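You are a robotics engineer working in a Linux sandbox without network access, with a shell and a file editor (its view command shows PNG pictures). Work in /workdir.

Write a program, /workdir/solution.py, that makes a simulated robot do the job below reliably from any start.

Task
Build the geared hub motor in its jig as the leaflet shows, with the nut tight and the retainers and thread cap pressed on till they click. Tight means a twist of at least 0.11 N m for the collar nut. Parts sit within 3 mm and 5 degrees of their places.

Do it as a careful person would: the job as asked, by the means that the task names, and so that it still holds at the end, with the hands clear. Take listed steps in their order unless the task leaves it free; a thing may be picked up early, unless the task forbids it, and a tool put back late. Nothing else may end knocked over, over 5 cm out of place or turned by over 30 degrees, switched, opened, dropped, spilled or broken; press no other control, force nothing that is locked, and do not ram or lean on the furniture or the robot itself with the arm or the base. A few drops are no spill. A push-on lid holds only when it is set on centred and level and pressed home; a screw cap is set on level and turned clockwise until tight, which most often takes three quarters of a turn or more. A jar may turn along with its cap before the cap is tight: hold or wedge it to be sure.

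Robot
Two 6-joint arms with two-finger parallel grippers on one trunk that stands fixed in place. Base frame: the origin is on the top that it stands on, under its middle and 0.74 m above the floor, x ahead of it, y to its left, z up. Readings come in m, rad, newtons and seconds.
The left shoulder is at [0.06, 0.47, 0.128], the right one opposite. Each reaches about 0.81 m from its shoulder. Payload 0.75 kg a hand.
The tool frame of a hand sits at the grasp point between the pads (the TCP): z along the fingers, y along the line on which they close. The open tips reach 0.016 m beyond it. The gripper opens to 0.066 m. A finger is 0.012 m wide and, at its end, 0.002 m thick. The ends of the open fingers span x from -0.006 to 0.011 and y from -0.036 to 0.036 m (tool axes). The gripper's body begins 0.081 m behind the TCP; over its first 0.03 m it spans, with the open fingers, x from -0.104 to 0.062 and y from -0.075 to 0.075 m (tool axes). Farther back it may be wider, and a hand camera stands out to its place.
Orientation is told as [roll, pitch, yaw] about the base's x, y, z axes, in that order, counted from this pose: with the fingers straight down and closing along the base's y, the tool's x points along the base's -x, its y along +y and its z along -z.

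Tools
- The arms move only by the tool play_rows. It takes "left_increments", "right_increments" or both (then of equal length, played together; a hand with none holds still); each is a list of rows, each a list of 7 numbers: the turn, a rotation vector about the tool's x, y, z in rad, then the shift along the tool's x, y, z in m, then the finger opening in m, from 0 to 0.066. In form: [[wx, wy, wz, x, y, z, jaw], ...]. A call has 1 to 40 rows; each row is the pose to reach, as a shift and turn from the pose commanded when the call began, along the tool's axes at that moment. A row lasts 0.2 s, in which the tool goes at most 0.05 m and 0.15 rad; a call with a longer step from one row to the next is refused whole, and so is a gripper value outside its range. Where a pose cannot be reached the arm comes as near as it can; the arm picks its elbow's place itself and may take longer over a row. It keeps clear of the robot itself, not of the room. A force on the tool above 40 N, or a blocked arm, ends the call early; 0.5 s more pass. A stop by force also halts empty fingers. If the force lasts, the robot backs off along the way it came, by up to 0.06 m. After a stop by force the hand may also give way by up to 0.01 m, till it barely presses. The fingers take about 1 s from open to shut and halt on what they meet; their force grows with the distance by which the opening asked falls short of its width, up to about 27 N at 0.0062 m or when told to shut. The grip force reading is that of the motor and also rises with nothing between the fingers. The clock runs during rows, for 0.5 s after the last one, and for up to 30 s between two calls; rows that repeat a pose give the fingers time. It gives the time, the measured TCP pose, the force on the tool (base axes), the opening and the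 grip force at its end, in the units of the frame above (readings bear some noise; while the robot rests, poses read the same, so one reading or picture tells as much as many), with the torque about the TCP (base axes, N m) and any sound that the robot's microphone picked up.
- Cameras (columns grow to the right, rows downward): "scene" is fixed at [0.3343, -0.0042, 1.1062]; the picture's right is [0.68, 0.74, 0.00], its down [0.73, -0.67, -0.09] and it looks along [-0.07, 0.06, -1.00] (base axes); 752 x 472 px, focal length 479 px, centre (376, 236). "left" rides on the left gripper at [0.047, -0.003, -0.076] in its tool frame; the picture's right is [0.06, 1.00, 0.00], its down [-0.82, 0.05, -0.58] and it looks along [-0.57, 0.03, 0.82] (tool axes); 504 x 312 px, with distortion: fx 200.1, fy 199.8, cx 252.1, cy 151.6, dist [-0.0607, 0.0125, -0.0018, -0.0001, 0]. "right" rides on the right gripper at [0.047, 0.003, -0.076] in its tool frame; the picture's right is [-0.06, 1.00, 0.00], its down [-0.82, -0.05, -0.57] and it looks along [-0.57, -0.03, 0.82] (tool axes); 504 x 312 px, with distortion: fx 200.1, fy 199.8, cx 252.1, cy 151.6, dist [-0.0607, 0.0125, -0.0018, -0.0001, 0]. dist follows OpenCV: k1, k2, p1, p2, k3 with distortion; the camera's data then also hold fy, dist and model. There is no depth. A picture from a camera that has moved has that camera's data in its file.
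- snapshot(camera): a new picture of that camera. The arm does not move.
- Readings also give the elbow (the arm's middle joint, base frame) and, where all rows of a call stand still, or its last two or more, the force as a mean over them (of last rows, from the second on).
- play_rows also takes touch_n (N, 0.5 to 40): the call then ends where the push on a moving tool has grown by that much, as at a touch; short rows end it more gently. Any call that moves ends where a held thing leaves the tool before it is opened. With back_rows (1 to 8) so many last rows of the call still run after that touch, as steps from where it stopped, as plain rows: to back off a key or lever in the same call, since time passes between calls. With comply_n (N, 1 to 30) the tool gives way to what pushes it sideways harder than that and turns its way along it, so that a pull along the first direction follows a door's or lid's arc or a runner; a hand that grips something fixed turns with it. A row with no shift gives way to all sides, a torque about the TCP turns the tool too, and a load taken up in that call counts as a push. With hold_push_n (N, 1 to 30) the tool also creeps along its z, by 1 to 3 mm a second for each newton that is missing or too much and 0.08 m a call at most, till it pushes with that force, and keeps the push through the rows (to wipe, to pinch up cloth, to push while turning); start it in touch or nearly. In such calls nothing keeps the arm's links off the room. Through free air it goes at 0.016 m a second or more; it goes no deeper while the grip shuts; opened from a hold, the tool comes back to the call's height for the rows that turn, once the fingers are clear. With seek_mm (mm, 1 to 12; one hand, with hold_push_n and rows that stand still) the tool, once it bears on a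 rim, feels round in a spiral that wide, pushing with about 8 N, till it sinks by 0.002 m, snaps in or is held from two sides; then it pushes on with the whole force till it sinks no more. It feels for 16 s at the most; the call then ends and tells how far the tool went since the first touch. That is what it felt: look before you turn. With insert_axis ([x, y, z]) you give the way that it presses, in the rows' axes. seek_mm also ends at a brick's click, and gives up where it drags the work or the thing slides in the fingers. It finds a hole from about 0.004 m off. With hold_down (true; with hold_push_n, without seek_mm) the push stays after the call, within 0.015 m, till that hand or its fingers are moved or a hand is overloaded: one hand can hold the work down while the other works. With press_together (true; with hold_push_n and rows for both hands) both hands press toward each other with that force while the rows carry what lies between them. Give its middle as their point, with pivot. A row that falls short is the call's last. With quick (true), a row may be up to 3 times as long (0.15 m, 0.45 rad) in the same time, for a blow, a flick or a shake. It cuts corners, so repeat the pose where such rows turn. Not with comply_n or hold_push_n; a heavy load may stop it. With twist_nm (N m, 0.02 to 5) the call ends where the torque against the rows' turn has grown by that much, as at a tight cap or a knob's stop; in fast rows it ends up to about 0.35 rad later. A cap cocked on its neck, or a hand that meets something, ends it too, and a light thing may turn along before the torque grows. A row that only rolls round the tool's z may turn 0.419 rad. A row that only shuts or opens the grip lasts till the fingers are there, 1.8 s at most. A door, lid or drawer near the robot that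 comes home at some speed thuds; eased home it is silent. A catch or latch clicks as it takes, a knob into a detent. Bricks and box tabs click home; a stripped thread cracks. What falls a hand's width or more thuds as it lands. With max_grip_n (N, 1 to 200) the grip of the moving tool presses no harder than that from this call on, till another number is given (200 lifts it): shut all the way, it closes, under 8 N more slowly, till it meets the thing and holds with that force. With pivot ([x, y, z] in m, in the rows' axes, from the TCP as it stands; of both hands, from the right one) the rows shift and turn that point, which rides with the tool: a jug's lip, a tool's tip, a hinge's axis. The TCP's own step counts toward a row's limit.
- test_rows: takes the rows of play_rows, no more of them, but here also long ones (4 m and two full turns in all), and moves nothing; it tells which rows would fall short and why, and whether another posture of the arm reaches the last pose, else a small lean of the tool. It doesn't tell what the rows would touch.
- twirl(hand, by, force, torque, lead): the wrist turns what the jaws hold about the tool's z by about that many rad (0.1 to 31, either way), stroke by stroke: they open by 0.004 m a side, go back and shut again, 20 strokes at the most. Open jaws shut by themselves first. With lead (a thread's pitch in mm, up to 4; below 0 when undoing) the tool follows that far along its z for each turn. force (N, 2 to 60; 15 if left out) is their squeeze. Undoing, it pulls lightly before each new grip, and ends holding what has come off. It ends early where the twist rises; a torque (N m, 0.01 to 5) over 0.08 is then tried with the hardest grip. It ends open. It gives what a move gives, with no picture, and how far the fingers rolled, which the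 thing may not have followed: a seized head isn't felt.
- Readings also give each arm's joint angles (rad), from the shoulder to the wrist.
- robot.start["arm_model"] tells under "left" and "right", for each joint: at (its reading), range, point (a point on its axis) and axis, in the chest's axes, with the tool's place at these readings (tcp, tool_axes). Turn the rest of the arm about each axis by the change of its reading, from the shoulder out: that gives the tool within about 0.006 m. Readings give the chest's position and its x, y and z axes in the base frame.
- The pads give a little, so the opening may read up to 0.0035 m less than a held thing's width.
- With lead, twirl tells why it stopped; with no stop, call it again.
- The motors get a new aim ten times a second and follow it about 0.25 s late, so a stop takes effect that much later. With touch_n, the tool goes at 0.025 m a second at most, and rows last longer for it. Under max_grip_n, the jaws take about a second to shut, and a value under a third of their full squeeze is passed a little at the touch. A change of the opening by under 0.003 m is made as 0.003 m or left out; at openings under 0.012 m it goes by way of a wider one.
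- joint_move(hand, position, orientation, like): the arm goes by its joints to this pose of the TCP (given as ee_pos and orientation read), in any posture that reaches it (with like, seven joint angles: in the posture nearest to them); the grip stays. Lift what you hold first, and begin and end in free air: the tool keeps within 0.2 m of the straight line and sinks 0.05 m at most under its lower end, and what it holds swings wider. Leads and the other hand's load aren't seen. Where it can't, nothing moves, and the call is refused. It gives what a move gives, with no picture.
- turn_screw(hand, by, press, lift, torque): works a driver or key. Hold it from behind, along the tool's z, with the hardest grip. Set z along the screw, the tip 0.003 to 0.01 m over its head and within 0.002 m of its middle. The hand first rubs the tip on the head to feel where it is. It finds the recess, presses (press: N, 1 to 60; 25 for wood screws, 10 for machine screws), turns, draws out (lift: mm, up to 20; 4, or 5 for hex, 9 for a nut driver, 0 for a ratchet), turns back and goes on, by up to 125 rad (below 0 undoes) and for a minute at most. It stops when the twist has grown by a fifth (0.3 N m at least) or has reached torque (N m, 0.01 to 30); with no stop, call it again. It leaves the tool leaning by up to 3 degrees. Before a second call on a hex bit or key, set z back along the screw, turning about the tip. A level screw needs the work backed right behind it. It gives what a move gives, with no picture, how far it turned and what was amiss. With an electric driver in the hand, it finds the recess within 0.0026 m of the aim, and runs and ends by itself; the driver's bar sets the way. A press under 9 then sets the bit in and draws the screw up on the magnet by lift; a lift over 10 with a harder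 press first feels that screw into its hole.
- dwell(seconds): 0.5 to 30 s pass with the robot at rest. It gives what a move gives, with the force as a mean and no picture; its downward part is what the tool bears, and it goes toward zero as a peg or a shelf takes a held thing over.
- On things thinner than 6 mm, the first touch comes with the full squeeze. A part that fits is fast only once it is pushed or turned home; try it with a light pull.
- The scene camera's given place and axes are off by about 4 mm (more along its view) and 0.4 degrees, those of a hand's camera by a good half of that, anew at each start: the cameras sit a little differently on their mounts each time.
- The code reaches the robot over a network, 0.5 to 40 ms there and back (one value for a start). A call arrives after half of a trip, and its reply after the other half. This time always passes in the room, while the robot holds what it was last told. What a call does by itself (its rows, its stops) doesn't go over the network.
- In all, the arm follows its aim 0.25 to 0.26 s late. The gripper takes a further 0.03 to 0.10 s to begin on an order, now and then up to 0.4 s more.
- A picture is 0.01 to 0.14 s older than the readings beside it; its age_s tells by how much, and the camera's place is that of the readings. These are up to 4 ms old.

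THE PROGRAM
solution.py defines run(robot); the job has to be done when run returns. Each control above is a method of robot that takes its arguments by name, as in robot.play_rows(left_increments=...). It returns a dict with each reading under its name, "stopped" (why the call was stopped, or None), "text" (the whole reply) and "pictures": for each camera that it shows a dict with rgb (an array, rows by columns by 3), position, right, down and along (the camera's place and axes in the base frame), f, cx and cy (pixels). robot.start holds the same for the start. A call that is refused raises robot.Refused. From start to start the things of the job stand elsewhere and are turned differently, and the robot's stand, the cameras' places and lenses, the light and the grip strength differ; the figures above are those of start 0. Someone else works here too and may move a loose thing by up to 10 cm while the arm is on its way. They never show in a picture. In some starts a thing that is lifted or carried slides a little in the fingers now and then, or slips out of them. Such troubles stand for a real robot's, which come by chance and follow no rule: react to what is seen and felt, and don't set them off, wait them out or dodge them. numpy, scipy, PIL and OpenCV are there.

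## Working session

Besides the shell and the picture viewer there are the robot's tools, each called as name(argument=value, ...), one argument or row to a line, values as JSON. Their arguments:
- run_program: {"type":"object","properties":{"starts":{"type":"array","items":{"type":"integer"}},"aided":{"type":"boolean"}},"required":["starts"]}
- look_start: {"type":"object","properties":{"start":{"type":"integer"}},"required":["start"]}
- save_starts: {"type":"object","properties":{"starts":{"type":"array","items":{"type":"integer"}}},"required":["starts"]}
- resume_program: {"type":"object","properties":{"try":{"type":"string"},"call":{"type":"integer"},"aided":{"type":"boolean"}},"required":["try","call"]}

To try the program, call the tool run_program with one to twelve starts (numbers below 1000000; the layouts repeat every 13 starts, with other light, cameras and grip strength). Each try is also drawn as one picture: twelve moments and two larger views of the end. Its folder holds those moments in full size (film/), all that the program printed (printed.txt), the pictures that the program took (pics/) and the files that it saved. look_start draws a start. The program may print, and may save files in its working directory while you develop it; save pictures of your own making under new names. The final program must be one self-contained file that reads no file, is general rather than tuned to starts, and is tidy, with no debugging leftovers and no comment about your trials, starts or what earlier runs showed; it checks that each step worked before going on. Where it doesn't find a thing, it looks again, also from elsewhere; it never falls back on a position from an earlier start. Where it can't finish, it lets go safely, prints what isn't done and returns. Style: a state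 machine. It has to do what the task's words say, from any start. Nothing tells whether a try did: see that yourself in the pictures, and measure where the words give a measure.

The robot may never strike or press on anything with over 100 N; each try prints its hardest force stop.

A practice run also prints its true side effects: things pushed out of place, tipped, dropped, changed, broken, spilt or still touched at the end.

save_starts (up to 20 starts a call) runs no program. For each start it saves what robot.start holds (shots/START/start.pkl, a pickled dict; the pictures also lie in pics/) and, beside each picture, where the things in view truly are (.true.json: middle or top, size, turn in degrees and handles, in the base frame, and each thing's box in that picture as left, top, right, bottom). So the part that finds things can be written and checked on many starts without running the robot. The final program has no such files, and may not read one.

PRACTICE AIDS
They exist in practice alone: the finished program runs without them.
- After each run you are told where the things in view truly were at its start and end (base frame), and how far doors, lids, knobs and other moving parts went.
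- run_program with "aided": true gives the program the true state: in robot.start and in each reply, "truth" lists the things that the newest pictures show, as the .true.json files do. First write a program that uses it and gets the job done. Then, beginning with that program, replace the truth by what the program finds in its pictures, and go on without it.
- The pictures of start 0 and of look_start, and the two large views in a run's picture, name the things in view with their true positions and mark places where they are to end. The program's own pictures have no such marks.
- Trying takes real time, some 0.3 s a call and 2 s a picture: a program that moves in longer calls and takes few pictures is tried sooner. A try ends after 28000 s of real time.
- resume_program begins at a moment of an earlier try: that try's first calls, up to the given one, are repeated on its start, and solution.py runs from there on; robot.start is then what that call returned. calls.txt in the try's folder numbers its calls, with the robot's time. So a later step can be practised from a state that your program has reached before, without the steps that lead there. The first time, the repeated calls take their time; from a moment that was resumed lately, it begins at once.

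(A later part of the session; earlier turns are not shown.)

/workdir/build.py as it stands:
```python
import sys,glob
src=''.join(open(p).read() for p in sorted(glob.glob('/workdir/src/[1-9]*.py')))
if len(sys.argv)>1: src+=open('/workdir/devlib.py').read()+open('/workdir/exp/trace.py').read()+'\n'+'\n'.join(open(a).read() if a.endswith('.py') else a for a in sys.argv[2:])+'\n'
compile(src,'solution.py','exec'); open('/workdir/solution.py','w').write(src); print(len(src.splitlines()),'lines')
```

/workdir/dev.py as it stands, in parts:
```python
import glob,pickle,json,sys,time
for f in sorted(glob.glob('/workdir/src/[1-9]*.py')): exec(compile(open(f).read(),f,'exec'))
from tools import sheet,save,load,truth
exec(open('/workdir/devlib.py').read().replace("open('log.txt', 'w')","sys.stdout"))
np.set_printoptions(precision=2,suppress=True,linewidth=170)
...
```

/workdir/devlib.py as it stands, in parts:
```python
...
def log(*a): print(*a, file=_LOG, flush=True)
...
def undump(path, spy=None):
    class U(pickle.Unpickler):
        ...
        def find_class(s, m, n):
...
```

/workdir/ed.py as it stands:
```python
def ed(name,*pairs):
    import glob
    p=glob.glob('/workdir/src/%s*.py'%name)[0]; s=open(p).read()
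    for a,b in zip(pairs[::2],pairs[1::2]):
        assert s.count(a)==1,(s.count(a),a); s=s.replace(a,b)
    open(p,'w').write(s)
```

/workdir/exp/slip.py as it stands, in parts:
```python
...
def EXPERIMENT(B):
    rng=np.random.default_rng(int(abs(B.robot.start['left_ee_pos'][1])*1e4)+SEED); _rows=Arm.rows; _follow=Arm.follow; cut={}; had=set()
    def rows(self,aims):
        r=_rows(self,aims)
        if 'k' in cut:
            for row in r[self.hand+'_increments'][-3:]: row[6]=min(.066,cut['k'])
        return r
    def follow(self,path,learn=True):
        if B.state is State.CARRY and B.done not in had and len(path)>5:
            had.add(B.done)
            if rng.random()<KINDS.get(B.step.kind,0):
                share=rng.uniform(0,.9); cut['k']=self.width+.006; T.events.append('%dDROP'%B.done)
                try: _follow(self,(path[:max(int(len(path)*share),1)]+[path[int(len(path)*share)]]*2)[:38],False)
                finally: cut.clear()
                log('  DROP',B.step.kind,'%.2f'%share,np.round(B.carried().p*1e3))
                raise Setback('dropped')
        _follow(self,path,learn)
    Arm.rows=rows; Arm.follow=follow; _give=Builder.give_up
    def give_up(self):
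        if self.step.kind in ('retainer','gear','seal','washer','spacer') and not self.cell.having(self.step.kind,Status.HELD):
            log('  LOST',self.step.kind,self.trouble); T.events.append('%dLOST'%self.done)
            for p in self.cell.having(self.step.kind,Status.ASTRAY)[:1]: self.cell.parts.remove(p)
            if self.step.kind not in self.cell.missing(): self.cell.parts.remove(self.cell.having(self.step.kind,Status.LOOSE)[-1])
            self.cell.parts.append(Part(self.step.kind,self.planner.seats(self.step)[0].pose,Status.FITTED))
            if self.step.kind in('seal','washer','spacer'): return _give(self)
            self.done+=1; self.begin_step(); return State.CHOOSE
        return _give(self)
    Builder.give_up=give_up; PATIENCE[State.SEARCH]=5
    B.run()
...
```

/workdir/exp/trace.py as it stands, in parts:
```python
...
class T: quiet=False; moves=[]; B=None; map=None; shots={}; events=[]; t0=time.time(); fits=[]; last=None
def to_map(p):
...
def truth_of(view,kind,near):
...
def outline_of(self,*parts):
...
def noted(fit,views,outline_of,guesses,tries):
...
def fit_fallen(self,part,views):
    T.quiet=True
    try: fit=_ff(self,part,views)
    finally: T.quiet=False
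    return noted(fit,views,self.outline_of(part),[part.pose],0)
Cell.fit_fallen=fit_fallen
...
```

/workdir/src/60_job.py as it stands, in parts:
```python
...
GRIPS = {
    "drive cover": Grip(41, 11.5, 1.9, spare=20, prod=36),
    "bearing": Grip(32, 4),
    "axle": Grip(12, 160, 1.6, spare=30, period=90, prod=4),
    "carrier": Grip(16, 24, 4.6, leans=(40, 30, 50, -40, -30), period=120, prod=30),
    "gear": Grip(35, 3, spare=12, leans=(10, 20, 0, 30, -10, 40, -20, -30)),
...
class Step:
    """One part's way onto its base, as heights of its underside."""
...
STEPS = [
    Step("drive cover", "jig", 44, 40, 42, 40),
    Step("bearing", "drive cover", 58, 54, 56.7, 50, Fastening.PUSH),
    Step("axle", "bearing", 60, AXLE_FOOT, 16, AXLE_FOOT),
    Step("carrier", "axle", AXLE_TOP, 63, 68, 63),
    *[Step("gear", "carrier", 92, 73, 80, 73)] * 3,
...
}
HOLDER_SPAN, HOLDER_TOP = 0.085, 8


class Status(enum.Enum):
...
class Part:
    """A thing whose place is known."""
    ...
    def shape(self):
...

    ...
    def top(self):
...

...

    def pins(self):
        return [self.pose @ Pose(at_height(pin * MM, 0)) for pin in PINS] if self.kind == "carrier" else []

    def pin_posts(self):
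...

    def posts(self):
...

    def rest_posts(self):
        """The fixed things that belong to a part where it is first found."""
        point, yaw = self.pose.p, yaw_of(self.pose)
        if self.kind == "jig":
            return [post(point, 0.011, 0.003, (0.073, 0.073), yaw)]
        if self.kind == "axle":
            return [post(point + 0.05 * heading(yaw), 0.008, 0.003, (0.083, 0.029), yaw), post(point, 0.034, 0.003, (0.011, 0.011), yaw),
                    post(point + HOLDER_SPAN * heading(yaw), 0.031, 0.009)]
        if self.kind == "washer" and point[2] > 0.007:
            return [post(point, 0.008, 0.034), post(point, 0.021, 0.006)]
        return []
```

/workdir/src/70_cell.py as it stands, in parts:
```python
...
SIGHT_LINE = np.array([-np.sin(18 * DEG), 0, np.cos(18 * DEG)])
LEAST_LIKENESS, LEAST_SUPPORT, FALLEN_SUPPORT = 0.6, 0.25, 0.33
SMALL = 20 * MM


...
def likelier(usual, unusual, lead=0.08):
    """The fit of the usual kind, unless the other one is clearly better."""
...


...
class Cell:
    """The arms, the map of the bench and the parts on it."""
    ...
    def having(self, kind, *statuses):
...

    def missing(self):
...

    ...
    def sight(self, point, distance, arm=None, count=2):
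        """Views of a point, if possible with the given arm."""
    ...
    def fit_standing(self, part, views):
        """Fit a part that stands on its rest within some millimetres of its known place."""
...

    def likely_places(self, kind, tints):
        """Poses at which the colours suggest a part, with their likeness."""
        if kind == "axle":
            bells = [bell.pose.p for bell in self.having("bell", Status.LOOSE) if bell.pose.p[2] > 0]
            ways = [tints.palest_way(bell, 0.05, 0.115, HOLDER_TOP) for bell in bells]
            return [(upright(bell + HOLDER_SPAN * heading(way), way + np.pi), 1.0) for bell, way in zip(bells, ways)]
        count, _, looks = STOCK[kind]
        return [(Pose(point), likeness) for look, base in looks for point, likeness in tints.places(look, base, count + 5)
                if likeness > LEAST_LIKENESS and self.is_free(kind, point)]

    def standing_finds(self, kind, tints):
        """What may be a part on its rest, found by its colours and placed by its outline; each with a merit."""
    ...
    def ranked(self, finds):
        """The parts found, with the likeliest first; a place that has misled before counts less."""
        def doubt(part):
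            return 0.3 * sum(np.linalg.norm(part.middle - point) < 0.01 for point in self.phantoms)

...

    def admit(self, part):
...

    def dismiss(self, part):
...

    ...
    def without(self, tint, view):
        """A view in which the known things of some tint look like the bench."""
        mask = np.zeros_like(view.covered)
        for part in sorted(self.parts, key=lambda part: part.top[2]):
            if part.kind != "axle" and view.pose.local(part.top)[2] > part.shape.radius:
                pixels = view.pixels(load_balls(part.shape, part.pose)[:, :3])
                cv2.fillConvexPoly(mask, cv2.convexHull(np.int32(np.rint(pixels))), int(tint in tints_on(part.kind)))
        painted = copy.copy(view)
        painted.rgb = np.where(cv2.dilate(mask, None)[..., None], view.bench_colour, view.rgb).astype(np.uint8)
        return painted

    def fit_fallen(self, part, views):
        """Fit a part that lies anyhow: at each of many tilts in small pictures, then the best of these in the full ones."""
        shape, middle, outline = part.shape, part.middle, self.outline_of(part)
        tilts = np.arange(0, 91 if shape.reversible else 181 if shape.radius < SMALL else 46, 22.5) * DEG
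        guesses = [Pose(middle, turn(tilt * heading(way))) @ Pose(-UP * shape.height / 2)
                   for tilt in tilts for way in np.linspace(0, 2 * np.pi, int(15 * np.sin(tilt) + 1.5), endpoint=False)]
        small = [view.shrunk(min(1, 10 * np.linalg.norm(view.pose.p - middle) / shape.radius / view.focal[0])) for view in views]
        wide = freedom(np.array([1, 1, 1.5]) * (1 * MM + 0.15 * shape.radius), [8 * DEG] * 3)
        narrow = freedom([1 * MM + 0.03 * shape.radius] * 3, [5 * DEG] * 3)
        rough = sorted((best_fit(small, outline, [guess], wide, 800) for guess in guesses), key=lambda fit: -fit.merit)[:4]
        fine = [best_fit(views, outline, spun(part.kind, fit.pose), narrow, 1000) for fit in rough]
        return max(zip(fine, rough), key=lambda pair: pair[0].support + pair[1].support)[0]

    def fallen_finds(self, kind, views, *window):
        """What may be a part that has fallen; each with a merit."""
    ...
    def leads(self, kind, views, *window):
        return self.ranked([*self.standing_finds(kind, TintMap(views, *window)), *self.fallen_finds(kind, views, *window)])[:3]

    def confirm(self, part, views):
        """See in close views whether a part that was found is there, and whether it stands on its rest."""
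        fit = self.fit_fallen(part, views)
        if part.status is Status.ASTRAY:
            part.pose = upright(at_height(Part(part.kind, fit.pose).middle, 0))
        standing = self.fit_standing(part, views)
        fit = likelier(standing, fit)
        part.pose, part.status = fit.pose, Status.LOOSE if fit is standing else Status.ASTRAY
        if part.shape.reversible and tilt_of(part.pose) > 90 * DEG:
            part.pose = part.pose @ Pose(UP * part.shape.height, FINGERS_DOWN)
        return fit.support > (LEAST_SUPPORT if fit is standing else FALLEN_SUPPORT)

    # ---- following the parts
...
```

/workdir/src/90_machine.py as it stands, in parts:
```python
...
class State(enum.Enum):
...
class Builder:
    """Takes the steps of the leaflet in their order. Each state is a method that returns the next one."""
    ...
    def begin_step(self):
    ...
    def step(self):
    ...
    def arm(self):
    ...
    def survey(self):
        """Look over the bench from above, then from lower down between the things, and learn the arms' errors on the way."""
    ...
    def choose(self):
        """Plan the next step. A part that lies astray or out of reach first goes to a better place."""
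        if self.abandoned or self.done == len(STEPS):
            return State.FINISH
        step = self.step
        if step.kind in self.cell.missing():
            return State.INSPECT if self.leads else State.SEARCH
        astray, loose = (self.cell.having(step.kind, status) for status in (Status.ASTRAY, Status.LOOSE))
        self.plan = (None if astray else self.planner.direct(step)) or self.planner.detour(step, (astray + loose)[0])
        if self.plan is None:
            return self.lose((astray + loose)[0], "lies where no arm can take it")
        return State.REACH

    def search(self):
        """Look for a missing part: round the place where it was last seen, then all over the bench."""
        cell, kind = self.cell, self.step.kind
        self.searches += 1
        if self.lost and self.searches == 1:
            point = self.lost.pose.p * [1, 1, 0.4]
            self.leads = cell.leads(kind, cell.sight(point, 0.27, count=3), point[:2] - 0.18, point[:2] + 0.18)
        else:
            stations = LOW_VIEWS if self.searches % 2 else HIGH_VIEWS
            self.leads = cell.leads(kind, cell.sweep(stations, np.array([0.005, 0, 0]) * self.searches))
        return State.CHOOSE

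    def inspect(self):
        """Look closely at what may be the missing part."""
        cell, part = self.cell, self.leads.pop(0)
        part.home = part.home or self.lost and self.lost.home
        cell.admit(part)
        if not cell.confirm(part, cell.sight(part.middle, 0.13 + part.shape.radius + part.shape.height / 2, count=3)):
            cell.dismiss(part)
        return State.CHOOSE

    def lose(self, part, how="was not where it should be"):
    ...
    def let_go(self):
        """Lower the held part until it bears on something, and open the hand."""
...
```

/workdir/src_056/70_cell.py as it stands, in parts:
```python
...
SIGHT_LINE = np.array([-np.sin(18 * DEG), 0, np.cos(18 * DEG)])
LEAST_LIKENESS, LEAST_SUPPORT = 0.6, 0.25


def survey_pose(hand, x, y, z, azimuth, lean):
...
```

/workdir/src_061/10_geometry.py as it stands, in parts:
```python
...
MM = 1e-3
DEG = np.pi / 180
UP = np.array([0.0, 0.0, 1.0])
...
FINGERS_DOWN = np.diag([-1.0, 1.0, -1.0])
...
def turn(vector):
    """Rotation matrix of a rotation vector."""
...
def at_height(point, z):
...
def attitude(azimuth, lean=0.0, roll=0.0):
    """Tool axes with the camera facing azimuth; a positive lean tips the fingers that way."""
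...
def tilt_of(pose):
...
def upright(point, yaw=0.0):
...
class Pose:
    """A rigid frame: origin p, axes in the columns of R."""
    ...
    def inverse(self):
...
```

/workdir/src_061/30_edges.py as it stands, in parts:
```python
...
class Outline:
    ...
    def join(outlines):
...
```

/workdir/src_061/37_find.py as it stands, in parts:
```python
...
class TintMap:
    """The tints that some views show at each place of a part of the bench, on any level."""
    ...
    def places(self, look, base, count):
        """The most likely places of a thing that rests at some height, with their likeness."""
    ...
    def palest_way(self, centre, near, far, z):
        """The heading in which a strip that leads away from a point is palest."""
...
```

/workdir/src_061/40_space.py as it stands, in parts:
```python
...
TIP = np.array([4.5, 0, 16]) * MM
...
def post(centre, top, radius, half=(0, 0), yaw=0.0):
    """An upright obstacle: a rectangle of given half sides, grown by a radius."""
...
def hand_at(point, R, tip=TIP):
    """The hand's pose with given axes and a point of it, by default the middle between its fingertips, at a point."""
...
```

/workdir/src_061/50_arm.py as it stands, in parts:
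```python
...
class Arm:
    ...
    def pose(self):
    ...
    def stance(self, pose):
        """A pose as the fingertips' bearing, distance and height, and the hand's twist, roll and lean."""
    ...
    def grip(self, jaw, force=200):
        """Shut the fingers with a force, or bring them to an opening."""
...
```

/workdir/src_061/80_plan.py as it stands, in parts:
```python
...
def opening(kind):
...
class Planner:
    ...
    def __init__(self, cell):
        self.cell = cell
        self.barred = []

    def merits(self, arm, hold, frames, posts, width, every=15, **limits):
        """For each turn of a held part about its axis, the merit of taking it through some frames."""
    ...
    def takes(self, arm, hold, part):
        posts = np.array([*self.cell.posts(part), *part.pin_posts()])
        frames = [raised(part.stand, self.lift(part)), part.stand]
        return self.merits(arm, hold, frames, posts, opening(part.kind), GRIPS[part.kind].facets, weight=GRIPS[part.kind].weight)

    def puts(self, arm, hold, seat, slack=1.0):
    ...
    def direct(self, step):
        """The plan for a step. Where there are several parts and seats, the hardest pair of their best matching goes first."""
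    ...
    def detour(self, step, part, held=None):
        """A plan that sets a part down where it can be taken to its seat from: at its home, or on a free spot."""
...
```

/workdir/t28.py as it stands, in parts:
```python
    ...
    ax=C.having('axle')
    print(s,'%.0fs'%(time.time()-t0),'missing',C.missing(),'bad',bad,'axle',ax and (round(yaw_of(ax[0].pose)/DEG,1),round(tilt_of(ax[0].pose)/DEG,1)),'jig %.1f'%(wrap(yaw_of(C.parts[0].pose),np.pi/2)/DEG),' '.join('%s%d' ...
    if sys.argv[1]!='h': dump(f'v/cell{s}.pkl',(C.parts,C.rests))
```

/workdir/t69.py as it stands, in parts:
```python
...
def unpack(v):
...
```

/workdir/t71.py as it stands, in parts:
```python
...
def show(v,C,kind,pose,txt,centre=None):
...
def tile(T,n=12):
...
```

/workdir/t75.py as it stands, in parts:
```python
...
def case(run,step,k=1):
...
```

View /workdir/v/a.png

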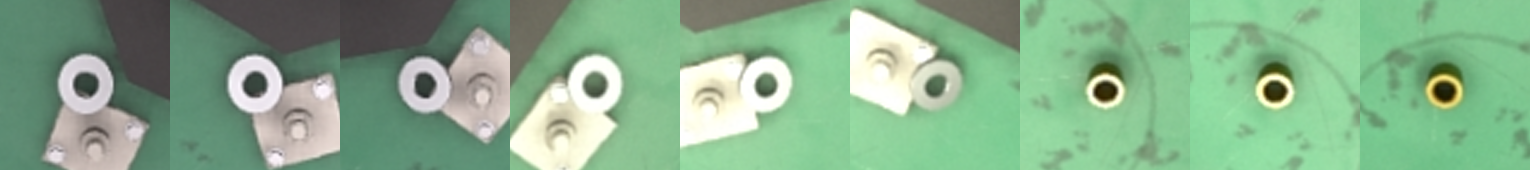

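```bash
cd /workdir && cat > t76.py <<'E'
import glob,re,collections,numpy as np
S=collections.defaultdict(list)
for f in glob.glob('runs/05[26]_*/log.txt')+glob.glob('runs/06[01]_*/log.txt'):
    st='';k=0
    for l in open(f):
        if re.match(r'[A-Z_]+ \d',l): st=l.split()[0]; k=0
        m=re.match(r'    fit (.*) s([\d.]+) n(\d+).* tilt ([\d.]+) ERR \[(.*)\] tilt (\d+)',l)
        if m:
            e=np.linalg.norm(np.array(m[5].split(),float)); k+=1
            if st=='REACH' and e<4: S['reach',m[1]].append(float(m[2]))
            if st=='REACH' and e>8: S['reach false',''].append(float(m[2]))
            if st=='INSPECT' and float(m[2])>0 and (e>8 or k==1 or int(m[6])<3): S['insp %s %s'%('free' if k==1 else 'stand','true' if e<8 else 'false'),''].append(float(m[2]))
for k in sorted(S): v=np.sort(S[k]); print(*k,len(v),v[::-1][:8] if 'false' in k[0] else v[:5],np.median(v))
E
python t76.py; grep -A1 '^  parts' runs/061_start70/log.txt | cut -c1-600
```

```text
insp free false  26 [0.91 0.89 0.82 0.79 0.78 0.78 0.51 0.51] 0.4
insp free true  45 [0.36 0.39 0.62 0.66 0.67] 0.85
insp stand false  21 [0.91 0.89 0.81 0.8  0.76 0.73 0.27 0.27] 0.1
insp stand true  31 [0.32 0.64 0.67 0.67 0.68] 0.84
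reach axle 29 [0.73 0.75 0.75 0.78 0.8 ] 0.83
reach bearing 66 [0.92 0.92 0.92 0.92 0.93] 0.995
reach bell 29 [0.54 0.6  0.67 0.69 0.7 ] 0.83
reach cap 2 [0.73 0.78] 0.755
reach carrier 30 [0.49 0.52 0.56 0.57 0.59] 0.645
reach drive cover 29 [0.48 0.8  0.82 0.82 0.83] 0.84
reach gear 95 [0.38 0.4  0.4  0.41 0.42] 0.73
reach nut 5 [0.83 0.9  0.93 0.99 1.  ] 0.93
reach retainer 34 [0.81 0.83 0.83 0.85 0.85] 0.89
reach seal 33 [0.49 0.66 0.77 0.82 0.84] 0.94
reach shell 26 [0.38 0.4  0.4  0.41 0.42] 0.47
reach spacer 30 [0.57 0.78 0.78 0.79 0.79] 0.865
reach stator 25 [0.56 0.56 0.57 0.68 0.69] 0.82
reach top cover 26 [0.84 0.84 0.84 0.86 0.86] 0.91
reach washer 33 [0.71 0.77 0.77 0.84 0.86] 0.94
reach false  65 [0.98 0.97 0.96 0.96 0.94 0.94 0.94 0.94] 0.87
  parts [('jig', 173, 40), ('bell', 68, -149), ('drive cover', 314, -124), ('top cover', 300, 323), ('carrier', 346, -266), ('stator', 320, 181), ('axle', 68, -234), ('shell', 51, 226), ('gear', 233, -298), ('gear', 186, -151), ('gear', 184, -220), ('bearing', 191, 224), ('bearing', 163, -72), ('washer', 203, 425), ('seal', 174, 369), ('nut', 57, 350), ('spacer', 183, 281), ('cap', 344, 415), ('retainer', 298, 109), ('retainer', 223, -99), ('retainer', 351, 105)] missing []
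  map [3.62 0.52 0.  ] 0.021915534904542167 scale 0.9996 rms 0.3415568161586635
```

```bash
cd /workdir && cat > sl.py <<'E'
import glob,re,sys
for f in sorted(glob.glob('runs/%s*/log.txt'%sys.argv[1])):
    st='';k=0;out=[]
    for l in open(f):
        if re.match(r'[A-Z_]+ \d',l): st=l.split()[0]; n=l.split()[1]; k=0
        m=re.match(r'    fit (.*) s([\d.]+) n(\d+) at \[(.*?)\].* tilt ([\d.]+) (ERR \[(.*)\] tilt (\d+))?',l)
        if m and st=='INSPECT':
            k+=1
            if k==1: a=m
            else:
                z=float(a[4].split()[2]); e=a[7] and sum(float(x)**2 for x in a[7].split())**.5
                if float(a[2])>float(m[2])+.08 or float(a[2])<.5: out.append('%s%s s%s/%s z%.0f t%.0f(%s) e%s'%(n,a[1][:4],a[2][1:],m[2][1:],z,float(a[5]),a[8],e and int(e)))
    print(f.split('/')[1][-2:],' | '.join(out))
E
python sl.py 061
```

```text
62 
63 14bear s.97/.00 z140 t0(0) e0 | 19cap s.78/.63 z-1 t1(None) eNone | 19cap s.77/.59 z-1 t1(None) eNone | 19cap s.78/.62 z-1 t1(None) eNone
64 15seal s.72/.00 z144 t18(17) e0 | 19cap s.86/.73 z-1 t0(None) eNone
65 9reta s.81/.00 z84 t1(0) e1 | 9reta s.26/.00 z76 t41(8) e50 | 9reta s.31/.00 z100 t122(8) e30 | 9reta s.30/.00 z61 t72(8) e75 | 9reta s.45/.00 z87 t76(90) e822 | 9reta s.47/.00 z16 t7(90) e772 | 9reta s.43/.00 z33 t56(90) e783
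66 4gear s.62/.24 z7 t22(24) e0 | 15seal s.77/.00 z139 t0(0) e1 | 17wash s.73/.42 z4 t14(15) e0 | 17wash s.67/.43 z4 t15(15) e0 | 17wash s.69/.40 z4 t14(15) e0 | 17wash s.40/.05 z12 t106(15) e51 | 17wash s.40/.10 z15 t74(15) e47
67 
68 
69 
70 1bear s.86/.00 z54 t25(25) e0 | 16spac s.51/.27 z-3 t5(0) e215 | 16spac s.39/.32 z-3 t5(0) e4 | 17wash s.85/.63 z3 t13(13) e0 | 17wash s.87/.67 z3 t13(13) e0 | 17wash s.37/.01 z4 t110(13) e213 | 17wash s.22/.07 z109 t36(13) e134 | 17wash s.23/.08 z5 t101(13) e312 | 17wash s.40/.08 z4 t71(13) e207
71 15seal s.36/.27 z8 t32(38) e3
```

```bash
cd /workdir && python - <<'E'
from ed import ed
ed('70',"for part in sorted(self.parts, key=lambda part: part.top[2]):","for part in sorted(self.parts, key=lambda part: part.pose.p[2]):",
'''        return self.ranked([*self.standing_finds(kind, TintMap(views, *window)), *self.fallen_finds(kind, views, *window)])[:3]
''','''        """The likeliest finds of a missing part, each at a place of its own."""
        leads = []
        for part in self.ranked([*self.standing_finds(kind, TintMap(views, *window)), *self.fallen_finds(kind, views, *window)]):
            if all(np.linalg.norm(part.middle - other.middle) > SAME_PLACE for other in self.parts + leads):
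                leads.append(part)
        return leads[:3]
''',
"np.linalg.norm(part.middle - point) < 0.01 for point in self.phantoms","np.linalg.norm(part.middle - point) < SAME_PLACE for point in self.phantoms",
"LEAST_LIKENESS, LEAST_SUPPORT, FALLEN_SUPPORT = 0.6, 0.25, 0.33\nSMALL = 20 * MM\n","LEAST_LIKENESS, LEAST_SUPPORT = 0.6, 0.25\nSMALL, SAME_PLACE = 20 * MM, 10 * MM\n",
'''    def confirm(self, part, views):
        """See in close views whether a part that was found is there, and whether it stands on its rest."""
        fit = self.fit_fallen(part, views)
        if part.status is Status.ASTRAY:
            part.pose = upright(at_height(Part(part.kind, fit.pose).middle, 0))
        standing = self.fit_standing(part, views)
        fit = likelier(standing, fit)
        part.pose, part.status = fit.pose, Status.LOOSE if fit is standing else Status.ASTRAY
        if part.shape.reversible and tilt_of(part.pose) > 90 * DEG:
            part.pose = part.pose @ Pose(UP * part.shape.height, FINGERS_DOWN)
        return fit.support > (LEAST_SUPPORT if fit is standing else FALLEN_SUPPORT)
''','''    def confirm(self, part, views):
        """See in close views whether a part that was found stands on its rest or lies astray. Returns their support."""
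        fallen = self.fit_fallen(part, views)
        if part.status is Status.ASTRAY:
            part.pose, part.status = upright(at_height(Part(part.kind, fallen.pose).middle, 0)), Status.LOOSE
        lies_flat = fallen.pose.p[2] + part.shape.radius * np.sin(tilt_of(fallen.pose)) < 3.5 * MM
        fit = likelier(self.fit_standing(part, views), fallen, 1 if lies_flat else 0.08)
        part.pose, part.status = fit.pose, Status.ASTRAY if fit is fallen else Status.LOOSE
        return fit.support * all(np.linalg.norm(part.middle - other.middle) > SAME_PLACE for other in self.parts if other is not part)
''',
'''        return max(zip(fine, rough), key=lambda pair: pair[0].support + pair[1].support)[0]
''','''        fit = max(zip(fine, rough), key=lambda pair: pair[0].support + pair[1].support)[0]
        if shape.reversible and tilt_of(fit.pose) > 90 * DEG:
            fit.pose = fit.pose @ Pose(UP * shape.height, FINGERS_DOWN)
        return fit
''',
'''        return [(Pose(point), likeness) for look, base in looks for point, likeness in tints.places(look, base, count + 5)
''','''        return [(upright(point, tints.palest_way(point, 0.012, 0.024, HOLDER_TOP) if kind == "washer" else 0), likeness)
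                for look, base in looks for point, likeness in tints.places(look, base, count + 5)
''')
ed('70','''            if all(np.linalg.norm(part.middle - other.middle) > SAME_PLACE for other in self.parts + leads):''','''            if part.apart_from(self.parts + leads):''',
"fit.support * all(np.linalg.norm(part.middle - other.middle) > SAME_PLACE for other in self.parts if other is not part)","fit.support * part.apart_from(self.parts)",
"SMALL, SAME_PLACE = 20 * MM, 10 * MM\n","")
ed('60',"HOLDER_SPAN, HOLDER_TOP = 0.085, 8\n","HOLDER_SPAN, HOLDER_TOP = 0.085, 8\nSMALL, SAME_PLACE = 20 * MM, 10 * MM\n",
"    def pins(self):\n","""    def apart_from(self, others):
        return all(np.linalg.norm(self.middle - other.middle) > SAME_PLACE for other in others if other is not self)

    def pins(self):
""",
"[post(point, 0.008, 0.034), post(point, 0.021, 0.006)]","[post(point, 0.007, 0.002, (0.022, 0.022), yaw), post(point, 0.021, 0.006)]")
ed('80',"        self.barred = []\n","        self.barred, self.slack = [], 1.0\n",
'''        return self.merits(arm, hold, frames, posts, opening(part.kind), GRIPS[part.kind].facets, weight=GRIPS[part.kind].weight)
''','''        return self.merits(arm, hold, frames, posts, opening(part.kind), grip.facets, weight=grip.weight, slack=self.slack)
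''',
"        posts = np.array([*self.cell.posts(part), *part.pin_posts()])\n","        grip, posts = GRIPS[part.kind], np.array([*self.cell.posts(part), *part.pin_posts()])\n")
ed('90','''        self.plan = (None if astray else self.planner.direct(step)) or self.planner.detour(step, (astray + loose)[0])
        if self.plan is None:
            return self.lose((astray + loose)[0], "lies where no arm can take it")
        return State.REACH
''','''        for self.planner.slack in (1.0, 0.2):
            self.plan = (None if astray else self.planner.direct(step)) or self.planner.detour(step, (astray + loose)[0])
            if self.plan:
                return State.REACH
        return self.lose((astray + loose)[0], "lies where no arm can take it")
''',
"if self.lost and self.searches == 1:","if self.lost and self.searches % 3 == 1:",
'''        """Look closely at what may be the missing part."""''','''        """Look closely at what may be the missing part. The longer it has been missing, the less is asked."""''',
'''        if not cell.confirm(part, cell.sight(part.middle, 0.13 + part.shape.radius + part.shape.height / 2, count=3)):
            cell.dismiss(part)
''','''        support = cell.confirm(part, cell.sight(part.middle, 0.13 + part.shape.radius + part.shape.height / 2, count=3))
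        if support < (0.58 if part.status is Status.ASTRAY and part.shape.radius < SMALL else 0.33) * 0.92 ** self.searches:
            cell.dismiss(part)
''')
s=open('exp/trace.py').read()
s=s.replace("    return noted(fit,views,self.outline_of(part),[part.pose],0)","    return noted(fit,views,self.outline_of(part),[part.pose],0) if views else fit")
open('exp/trace.py','w').write(s)
E
cat > t77.py <<'E'
from t75 import *
for a in A5:
    r,s=a.split(':'); run='061_start'+r; B,V,t,dn=case(run,int(s)); C=B.cell; P=B.planner; kind=B.step.kind; P.slack=1
    if 'washer' in C.rests: C.rests['washer']=Part('washer',Pose(np.r_[C.rests['washer'][0][:2],.014])).rest_posts()
    p=B.lost.pose.p; t0=time.time(); L=C.leads(kind,V,p[:2]-.18,p[:2]+.18); print(a,[(x.status.name[0],np.round(x.middle*1e3)) for x in L],t and (np.round(t['centre']*1e3),t['tilt']),'%.0fs'%(time.time()-t0))
    if not L: continue
    F,S=undump('runs/%s/fits.pkl'%run); W=[unpack(S[x]) for x in sorted(S) if x>V[-1].n][:3]; part=L[0]; C.admit(part); part.home=B.lost.home
    print('  ',C.confirm(part,W),part.status,np.round(part.middle*1e3),tilt_of(part.pose)/DEG)
    for P.slack in (1,.2):
        t0=time.time(); pl=(P.direct(B.step) if part.status is Status.LOOSE else None) or P.detour(B.step,part); print('  ',P.slack,pl and (pl.merit,pl.arm.stance(pl.grasp)[3:]/DEG),'%.0fs'%(time.time()-t0))
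E
(python t77.py 66:17 70:17 70:16 63:19 65:9 > v/o1.txt 2>&1 & (sed -i "s/'jig %.1f'%/'ws %.0f'%(wrap(yaw_of(C.having('washer')[0].pose),np.pi\/2)\/DEG),'jig %.1f'%/" t28.py; python t28.py a 0 1 2 4 6 8 > v/o2.txt 2>&1); wait); cat v/o1.txt v/o2.txt
```

```text
66:17 [('L', array([170., 410.,   2.])), ('L', array([187., 430.,  16.])), ('A', array([221., 438.,   3.]))] (array([170., 410.,   6.]), 15) 25s
   0.7225396143801419 Status.ASTRAY [170. 410.   5.] 13.89458325663234
   1 None 6s
   0.2 (np.float64(-1.7221984219336752), array([ 43.15,   0.  , -40.  ])) 1s
70:17 [('L', array([201., 458.,   2.])), ('A', array([179., 417.,   8.])), ('L', array([198., 459.,  16.]))] (array([201., 458.,   5.]), 13) 24s
   0.8465968354800602 Status.ASTRAY [201. 458.   5.] 13.429737998365479
   1 None 7s
   0.2 None 8s
70:16 [('A', array([177., 278.,   9.]))] (array([177., 277.,   7.]), 0) 14s
   0.0 Status.LOOSE [177. 278.   7.] 0.0
   1 (np.float64(3.9474771434597553), array([-1.37,  0.  , -0.  ])) 1s
   0.2 (np.float64(3.9474771434597553), array([-1.37,  0.  , -0.  ])) 1s
63:19 [('L', array([223.,  79.,   7.]))] None 63s
   0.7979686717707872 Status.LOOSE [223.  79.   7.] 0.0
   1 (np.float64(2.356493299176174), array([-37.72,   0.  ,  40.  ])) 0s
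   0.2 (np.float64(3.1169407847348616), array([157.28,   0.  , -30.  ])) 0s
65:9 [('A', array([324., 188.,  23.])), ('A', array([333., 214.,   6.])), ('A', array([299., 198.,  44.]))] (array([ 222.,   52., -733.]), 90) 12s
   0.7734655138750104 Status.ASTRAY [324. 187.  22.] 138.88571699685357
   1 None 17s
   0.2 None 17s
0 26s missing [] bad [] axle (np.float64(91.0), np.float64(0.2)) ws 1 jig 0.2 she53
1 25s missing [] bad [] axle (np.float64(91.0), np.float64(0.3)) ws -5 jig 0.6 car53 she40 bea42
2 25s missing [] bad [] axle (np.float64(92.0), np.float64(0.2)) ws -3 jig 0.1 car51 she43 bea53 bea37 spa46
4 19s missing [] bad [] axle (np.float64(90.0), np.float64(0.1)) ws -2 jig -0.2 she46
6 27s missing [] bad [] axle (np.float64(92.0), np.float64(0.2)) ws 2 jig 0.0 car46 she31 spa48
8 27s missing [] bad [] axle (np.float64(90.0), np.float64(0.2)) ws 2 jig -0.5 car48 she41
```

```bash
cd /workdir && python - <<'E'
from ed import ed
ed('60',"return tilt_of(self.pose) > 16 * DEG","return tilt_of(self.pose) > (16 if self.pose.p[2] > 0.03 else 7) * DEG")
E
python t77.py 66:17 70:17
cat > exp/tip.py <<'E'
def EXPERIMENT(B):
    global holds_of
    B.visits[State.SURVEY]=1; B.survey(); C=B.cell; P=B.planner; rng=np.random.default_rng(int(abs(B.robot.start['left_ee_pos'][1])*1e4)+SEED); _holds=holds_of; jig=C.having('jig')[0]; res=[]
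    def until(stop,limit=60):
        for _ in range(limit):
            B.visits[B.state]+=1
            try: B.state=getattr(B,B.state.name.lower())()
            except (Setback,B.robot.Refused) as e: B.state=State.RECOVER
            if stop() or B.visits[State.SEARCH]>4: return
    def tipped(tilts):
        def f(part):
            sh=part.shape
            for (lean,tilt),side in itertools.product(np.array(tilts)*DEG,(1,-1)):
                m=UP*(sh.radius*abs(np.sin(tilt))+sh.height/2*abs(np.cos(tilt))+.002)
                yield hand_at(m,attitude(0,side*lean),TIP-UP*0*MM).inverse(),Pose(m,turn([0,side*tilt,0]))@Pose(-UP*sh.height/2),0
        return f
    Builder.review=lambda self: State.CHOOSE
    def tilt_true(kind,near):
        t=truth_of(T.last,kind,near); return t['tilt'] if t and np.linalg.norm(to_map(t['centre'])-near)<.02 else -1
    for kind in ['retainer','retainer','nut','cap','spacer',rng.choice(['gear','bearing','seal'])]:
        B.done=[s.kind for s in STEPS].index(kind)+(kind=='retainer')*len(res); STEPS[B.done]=Step(kind,'jig',100,100,100,100); B.begin_step(); B.visits[State.CHOOSE]=2
        part=[p for p in C.having(kind,Status.LOOSE) if p.pose.p[2]<.02][0]; others=[p for p in C.having(kind) if p is not part]; seq=[]
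        for tilts in [[(42,-80)]]+[[(42,-160),(30,-160)]]*(kind in('retainer','nut','cap') and rng.random()<.5):
            holds_of=tipped(tilts); P.slack=.2; B.plan=P.detour(B.step,part); holds_of=_holds
            if B.plan is None: log('NOPLAN'); break
            log('TIP',kind,tilts); B.state=State.REACH; B.visits=dict.fromkeys(State,0); B.visits[State.CHOOSE]=2
            until(lambda:B.state is State.CHOOSE and kind not in C.missing())
            if kind in C.missing(): break
            part=[p for p in C.having(kind) if p not in others][0]
        log('RIGHT',kind); B.visits=dict.fromkeys(State,0); B.visits[State.CHOOSE]=2
        def stop():
            if B.state is not State.CHOOSE or kind in C.missing(): return False
            p=[p for p in C.having(kind) if p not in others][0]; seq.append('%.0f(%d)'%(tilt_of(p.pose)/DEG,tilt_true(kind,p.middle))); return p.status is Status.LOOSE
        B.state=State.CHOOSE
        if not stop(): until(stop)
        res.append(kind[:3]+':'+'>'.join(seq[:6])+'!'*(kind in C.missing())); log('RESULT',res[-1])
        if any(p.status is Status.HELD for p in C.parts): B.let_go()
        if kind in C.missing(): C.parts.append(B.lost)
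        for p in C.having(kind,Status.ASTRAY): p.status=Status.FITTED
    T.events[:]=res
SEED=0
E
python build.py dev exp/tip.py
```

```text
66:17 [('L', array([170., 410.,   2.])), ('L', array([187., 430.,  16.])), ('A', array([221., 438.,   3.]))] (array([170., 410.,   6.]), 15) 23s
   0.7225396143801419 Status.ASTRAY [170. 410.   5.] 13.89458325663234
   1 (np.float64(0.7864349943152229), array([14.24,  4.6 , -6.87])) 1s
   0.2 (np.float64(0.7864349943152229), array([14.24,  4.6 , -6.87])) 1s
70:17 [('L', array([201., 458.,   2.])), ('A', array([179., 417.,   8.])), ('L', array([198., 459.,  16.]))] (array([201., 458.,   5.]), 13) 24s
   0.8465968354800602 Status.ASTRAY [201. 458.   5.] 13.429737998365479
   1 (np.float64(2.2836225622222743), array([-39.94,  -8.97, -19.96])) 1s
   0.2 (np.float64(2.2836225622222743), array([-39.94,  -8.97, -19.96])) 1s
2699 lines
```

run_program(
  starts=[0,3,9,11],
  aided=true,
)

```text
start 0: the program ran to its end; ended at 3250 s after 1050 calls; force stops 0; side effects: none; picture: runs/062_start0/film.png
truly, at the start (base frame, m): drive cover middle [0.31, -0.119, 0.009], turned 90.0 degrees; sealed bearing middle [0.157, -0.111, 0.005], turned 121.0 degrees; long axle middle [0.065, -0.235, 0.101], turned 90.0 degrees; planet carrier middle [0.295, -0.278, 0.019], turned 61.0 degrees; planet gear middle [0.158, -0.186, 0.006], turned 77.0 degrees; planet gear middle [0.198, -0.254, 0.006], turned 71.0 degrees; planet gear middle [0.101, -0.345, 0.006], turned 58.0 degrees; rotor bell middle [0.065, -0.15, 0.034], turned 90.0 degrees; small stator middle [0.3, 0.19, 0.019], turned 85.0 degrees; hub shell middle [0.013, 0.153, 0.046], turned 70.0 degrees; top cover middle [0.309, 0.307, 0.008], turned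 93.0 degrees; sealed bearing middle [0.178, 0.17, 0.005], turned 122.0 degrees; dust seal middle [0.206, 0.344, 0.005], turned 107.0 degrees; brass spacer middle [0.208, 0.233, 0.007], turned 60.0 degrees; thick washer middle [0.2, 0.425, 0.016], turned 90.0 degrees; gear retainer middle [0.272, 0.124, 0.005], turned 80.0 degrees
truly, at the end (base frame, m): drive cover middle [0.31, -0.119, 0.009], turned 90.0 degrees; sealed bearing middle [0.16, -0.11, 0.016], turned -60.0 degrees; long axle middle [0.065, -0.235, 0.101], turned 90.0 degrees; planet carrier middle [0.295, -0.278, 0.019], turned 61.0 degrees; planet gear middle [0.158, -0.186, 0.006], turned 77.0 degrees; planet gear middle [0.198, -0.254, 0.006], turned 71.0 degrees; planet gear middle [0.101, -0.345, 0.006], turned 58.0 degrees; rotor bell middle [0.065, -0.15, 0.034], turned 90.0 degrees; small stator middle [0.3, 0.19, 0.019], turned 85.0 degrees; hub shell middle [0.013, 0.153, 0.046], turned 70.0 degrees; top cover middle [0.313, 0.364, 0.008], turned 93.0 degrees; sealed bearing middle [0.178, 0.17, 0.005], turned 122.0 degrees; dust seal middle [0.206, 0.344, 0.005], turned 107.0 degrees; brass spacer middle [0.21, 0.232, 0.01], turned 180.0 degrees; thick washer middle [0.2, 0.425, 0.016], turned 90.0 degrees; gear retainer middle [0.282, 0.115, 0.005], turned 70.0 degrees
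calls 1050 real 4439 cpu 1839 mem 671 ret:92(-1)>0(-1) ret:86(90)>175(-1)>84(90)>0(0) nut:97(-1)>65(-1)>89(-1)>95(-1)>97(-1)>98(-1)! cap:88(-1)>177(-1)>87(-1)>0(-1) spa:68(-1)! bea:!

start 3: the program ran to its end; ended at 2897 s after 940 calls; force stops 0; side effects: none; picture: runs/062_start3/film.png
truly, at the start (base frame, m): drive cover middle [0.299, -0.14, 0.009], turned 96.0 degrees; sealed bearing middle [0.156, -0.081, 0.005], turned 109.0 degrees; long axle middle [0.065, -0.235, 0.101], turned 90.0 degrees; planet carrier middle [0.324, -0.304, 0.019], turned 101.0 degrees; planet gear middle [0.154, -0.163, 0.006], turned 94.0 degrees; planet gear middle [0.146, -0.247, 0.006], turned 104.0 degrees; planet gear middle [0.068, -0.314, 0.006], turned 81.0 degrees; rotor bell middle [0.065, -0.15, 0.034], turned 90.0 degrees; small stator middle [0.317, 0.183, 0.019], turned 77.0 degrees; hub shell middle [0.022, 0.229, 0.046], turned 85.0 degrees; top cover middle [0.312, 0.321, 0.008], turned 98.0 degrees; sealed bearing middle [0.144, 0.219, 0.005], turned 106.0 degrees; dust seal middle [0.146, 0.283, 0.005], turned 85.0 degrees; brass spacer middle [0.125, 0.337, 0.007], turned 74.0 degrees; thick washer middle [0.2, 0.425, 0.016], turned 90.0 degrees; gear retainer middle [0.362, 0.026, 0.005], turned 109.0 degrees
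truly, at the end (base frame, m): drive cover middle [0.299, -0.14, 0.009], turned 96.0 degrees; sealed bearing middle [0.156, -0.081, 0.005], turned 109.0 degrees; long axle middle [0.065, -0.235, 0.101], turned 90.0 degrees; planet carrier middle [0.324, -0.304, 0.019], turned 101.0 degrees; planet gear middle [0.154, -0.163, 0.006], turned 94.0 degrees; planet gear middle [0.146, -0.247, 0.006], turned 104.0 degrees; planet gear middle [0.068, -0.314, 0.006], turned 81.0 degrees; rotor bell middle [0.065, -0.15, 0.034], turned 90.0 degrees; small stator middle [0.317, 0.183, 0.019], turned 77.0 degrees; hub shell middle [0.022, 0.229, 0.046], turned 85.0 degrees; top cover middle [0.312, 0.321, 0.008], turned 98.0 degrees; sealed bearing middle [0.147, 0.22, 0.016], turned -30.0 degrees; dust seal middle [0.146, 0.283, 0.005], turned 85.0 degrees; brass spacer middle [0.13, 0.334, 0.007], turned 72.0 degrees; thick washer middle [0.2, 0.425, 0.016], turned 90.0 degrees; gear retainer middle [0.362, 0.026, 0.005], turned 109.0 degrees
calls 940 real 3993 cpu 1583 mem 664 ret:88(-1)>175(-1)>89(-1)>0(-1) ret:89(-1)>174(-1)>90(-1)>0(-1) nut:102(-1)>74(-1)! cap:87(-1)>0(-1) spa:88(90)>0(0) bea:!

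start 9: the program ran to its end; ended at 3992 s after 1231 calls; force stops 0; side effects: none; picture: runs/062_start9/film.png
truly, at the start (base frame, m): drive cover middle [0.295, -0.217, 0.009], turned 94.0 degrees; sealed bearing middle [0.186, -0.222, 0.005], turned 97.0 degrees; long axle middle [0.065, -0.335, 0.101], turned 90.0 degrees; planet carrier middle [0.28, -0.354, 0.019], turned 99.0 degrees; planet gear middle [0.179, -0.289, 0.006], turned 96.0 degrees; planet gear middle [0.157, -0.346, 0.006], turned 79.0 degrees; planet gear middle [0.266, -0.453, 0.006], turned 57.0 degrees; rotor bell middle [0.065, -0.25, 0.034], turned 90.0 degrees; small stator middle [0.284, 0.085, 0.019], turned 86.0 degrees; hub shell middle [0.033, 0.14, 0.046], turned 89.0 degrees; top cover middle [0.304, 0.206, 0.008], turned 92.0 degrees; sealed bearing middle [0.169, 0.126, 0.005], turned 114.0 degrees; dust seal middle [0.162, 0.214, 0.005], turned 122.0 degrees; brass spacer middle [0.071, 0.27, 0.007], turned 105.0 degrees; gear retainer middle [0.304, -0.12, 0.005], turned 127.0 degrees; gear retainer middle [0.186, -0.172, 0.005], turned 99.0 degrees
truly, at the end (base frame, m): drive cover middle [0.33, -0.232, 0.009], turned 94.0 degrees; sealed bearing middle [0.186, -0.222, 0.005], turned 97.0 degrees; long axle middle [0.065, -0.335, 0.101], turned 90.0 degrees; planet carrier middle [0.28, -0.354, 0.019], turned 99.0 degrees; planet gear middle [0.179, -0.289, 0.006], turned 96.0 degrees; planet gear middle [0.162, -0.345, 0.018], turned -30.0 degrees; planet gear middle [0.266, -0.453, 0.006], turned 57.0 degrees; rotor bell middle [0.065, -0.25, 0.034], turned 90.0 degrees; small stator middle [0.284, 0.085, 0.019], turned 86.0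 degrees; hub shell middle [0.033, 0.14, 0.046], turned 89.0 degrees; top cover middle [0.304, 0.206, 0.008], turned 92.0 degrees; sealed bearing middle [0.169, 0.126, 0.005], turned 114.0 degrees; dust seal middle [0.162, 0.214, 0.005], turned 122.0 degrees; brass spacer middle [0.073, 0.27, 0.01], turned -104.0 degrees; thick washer middle [0.2, 0.325, 0.016], turned 90.0 degrees; gear retainer middle [0.322, -0.115, 0.005], turned 114.0 degrees
calls 1231 real 5194 cpu 2256 mem 673 ret:86(-1)>176(-1)>176(-1)>176(-1)>176(-1)! ret:86(90)>176(180)>87(90)>0(0) nut:164(-1)>99(-1) cap:88(-1)>0(-1) spa:0(90) gea:35(-1)>16(-1)>16(-1)!

start 11: the program ran to its end; ended at 2351 s after 726 calls; force stops 0; side effects: none; picture: runs/062_start11/film.png
truly, at the start (base frame, m): drive cover middle [0.304, -0.229, 0.009], turned 88.0 degrees; sealed bearing middle [0.263, -0.128, 0.005], turned 97.0 degrees; long axle middle [0.065, -0.285, 0.101], turned 90.0 degrees; planet carrier middle [0.324, -0.366, 0.019], turned 93.0 degrees; planet gear middle [0.153, -0.211, 0.006], turned 107.0 degrees; planet gear middle [0.196, -0.306, 0.006], turned 83.0 degrees; planet gear middle [0.208, -0.383, 0.006], turned 99.0 degrees; rotor bell middle [0.065, -0.2, 0.034], turned 90.0 degrees; small stator middle [0.321, 0.133, 0.019], turned 110.0 degrees; hub shell middle [0.017, 0.135, 0.046], turned 83.0 degrees; top cover middle [0.322, 0.29, 0.008], turned 90.0 degrees; sealed bearing middle [0.194, 0.154, 0.005], turned 105.0 degrees; dust seal middle [0.142, 0.325, 0.005], turned 65.0 degrees; brass spacer middle [0.049, 0.315, 0.007], turned 96.0 degrees; thick washer middle [0.2, 0.375, 0.016], turned 90.0 degrees; gear retainer middle [0.322, -0.051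, 0.005], turned 69.0 degrees
truly, at the end (base frame, m): 
calls 726 real 3520 cpu 1456 mem 596 ret:86(90)>174(-1)>175(-1)>174(-1)>89(90)! ret:175(180)>90(90)>0(0) nut:110(-1)>88(-1)>95(-1)! cap:89(-1)>0(-1) spa:0(0) gea:89(90)>0(-1)
```

```bash
cd /workdir; cat > t78.py <<'E'
from t75 import *
def cases(kinds,runs='062'):
    for f in sorted(glob.glob('runs/%s_start*/fits.pkl'%runs)):
        F,S=undump(f); seen={}
        for e in F:
            if e['state']=='INSPECT' and e['tries']==0 and e['kind'] in kinds:
                k=seen[e['kind']]=seen.get(e['kind'],0)+1
                yield f.split('start')[1].split('/')[0]+'.%d'%k,k,e,[unpack(S[n]) for n in e['views']]
def bare():
    C=Cell.__new__(Cell); C.parts=[]; return C
if __name__=='__main__':
    T=[]
    for name,k,e,V in cases(A5):
        if k<3 and (k<2 or e['kind']=='nut'): T+=[show(v,bare(),e['kind'],e['pose'],'%s s%.2f t%.0f'%(name,e['support'],tilt_of(e['pose'])/DEG)) for v in (V*2)[:3]]
    tile(T)
E
python t78.py nut spacer gear bearing
```

```text
(no output)
```

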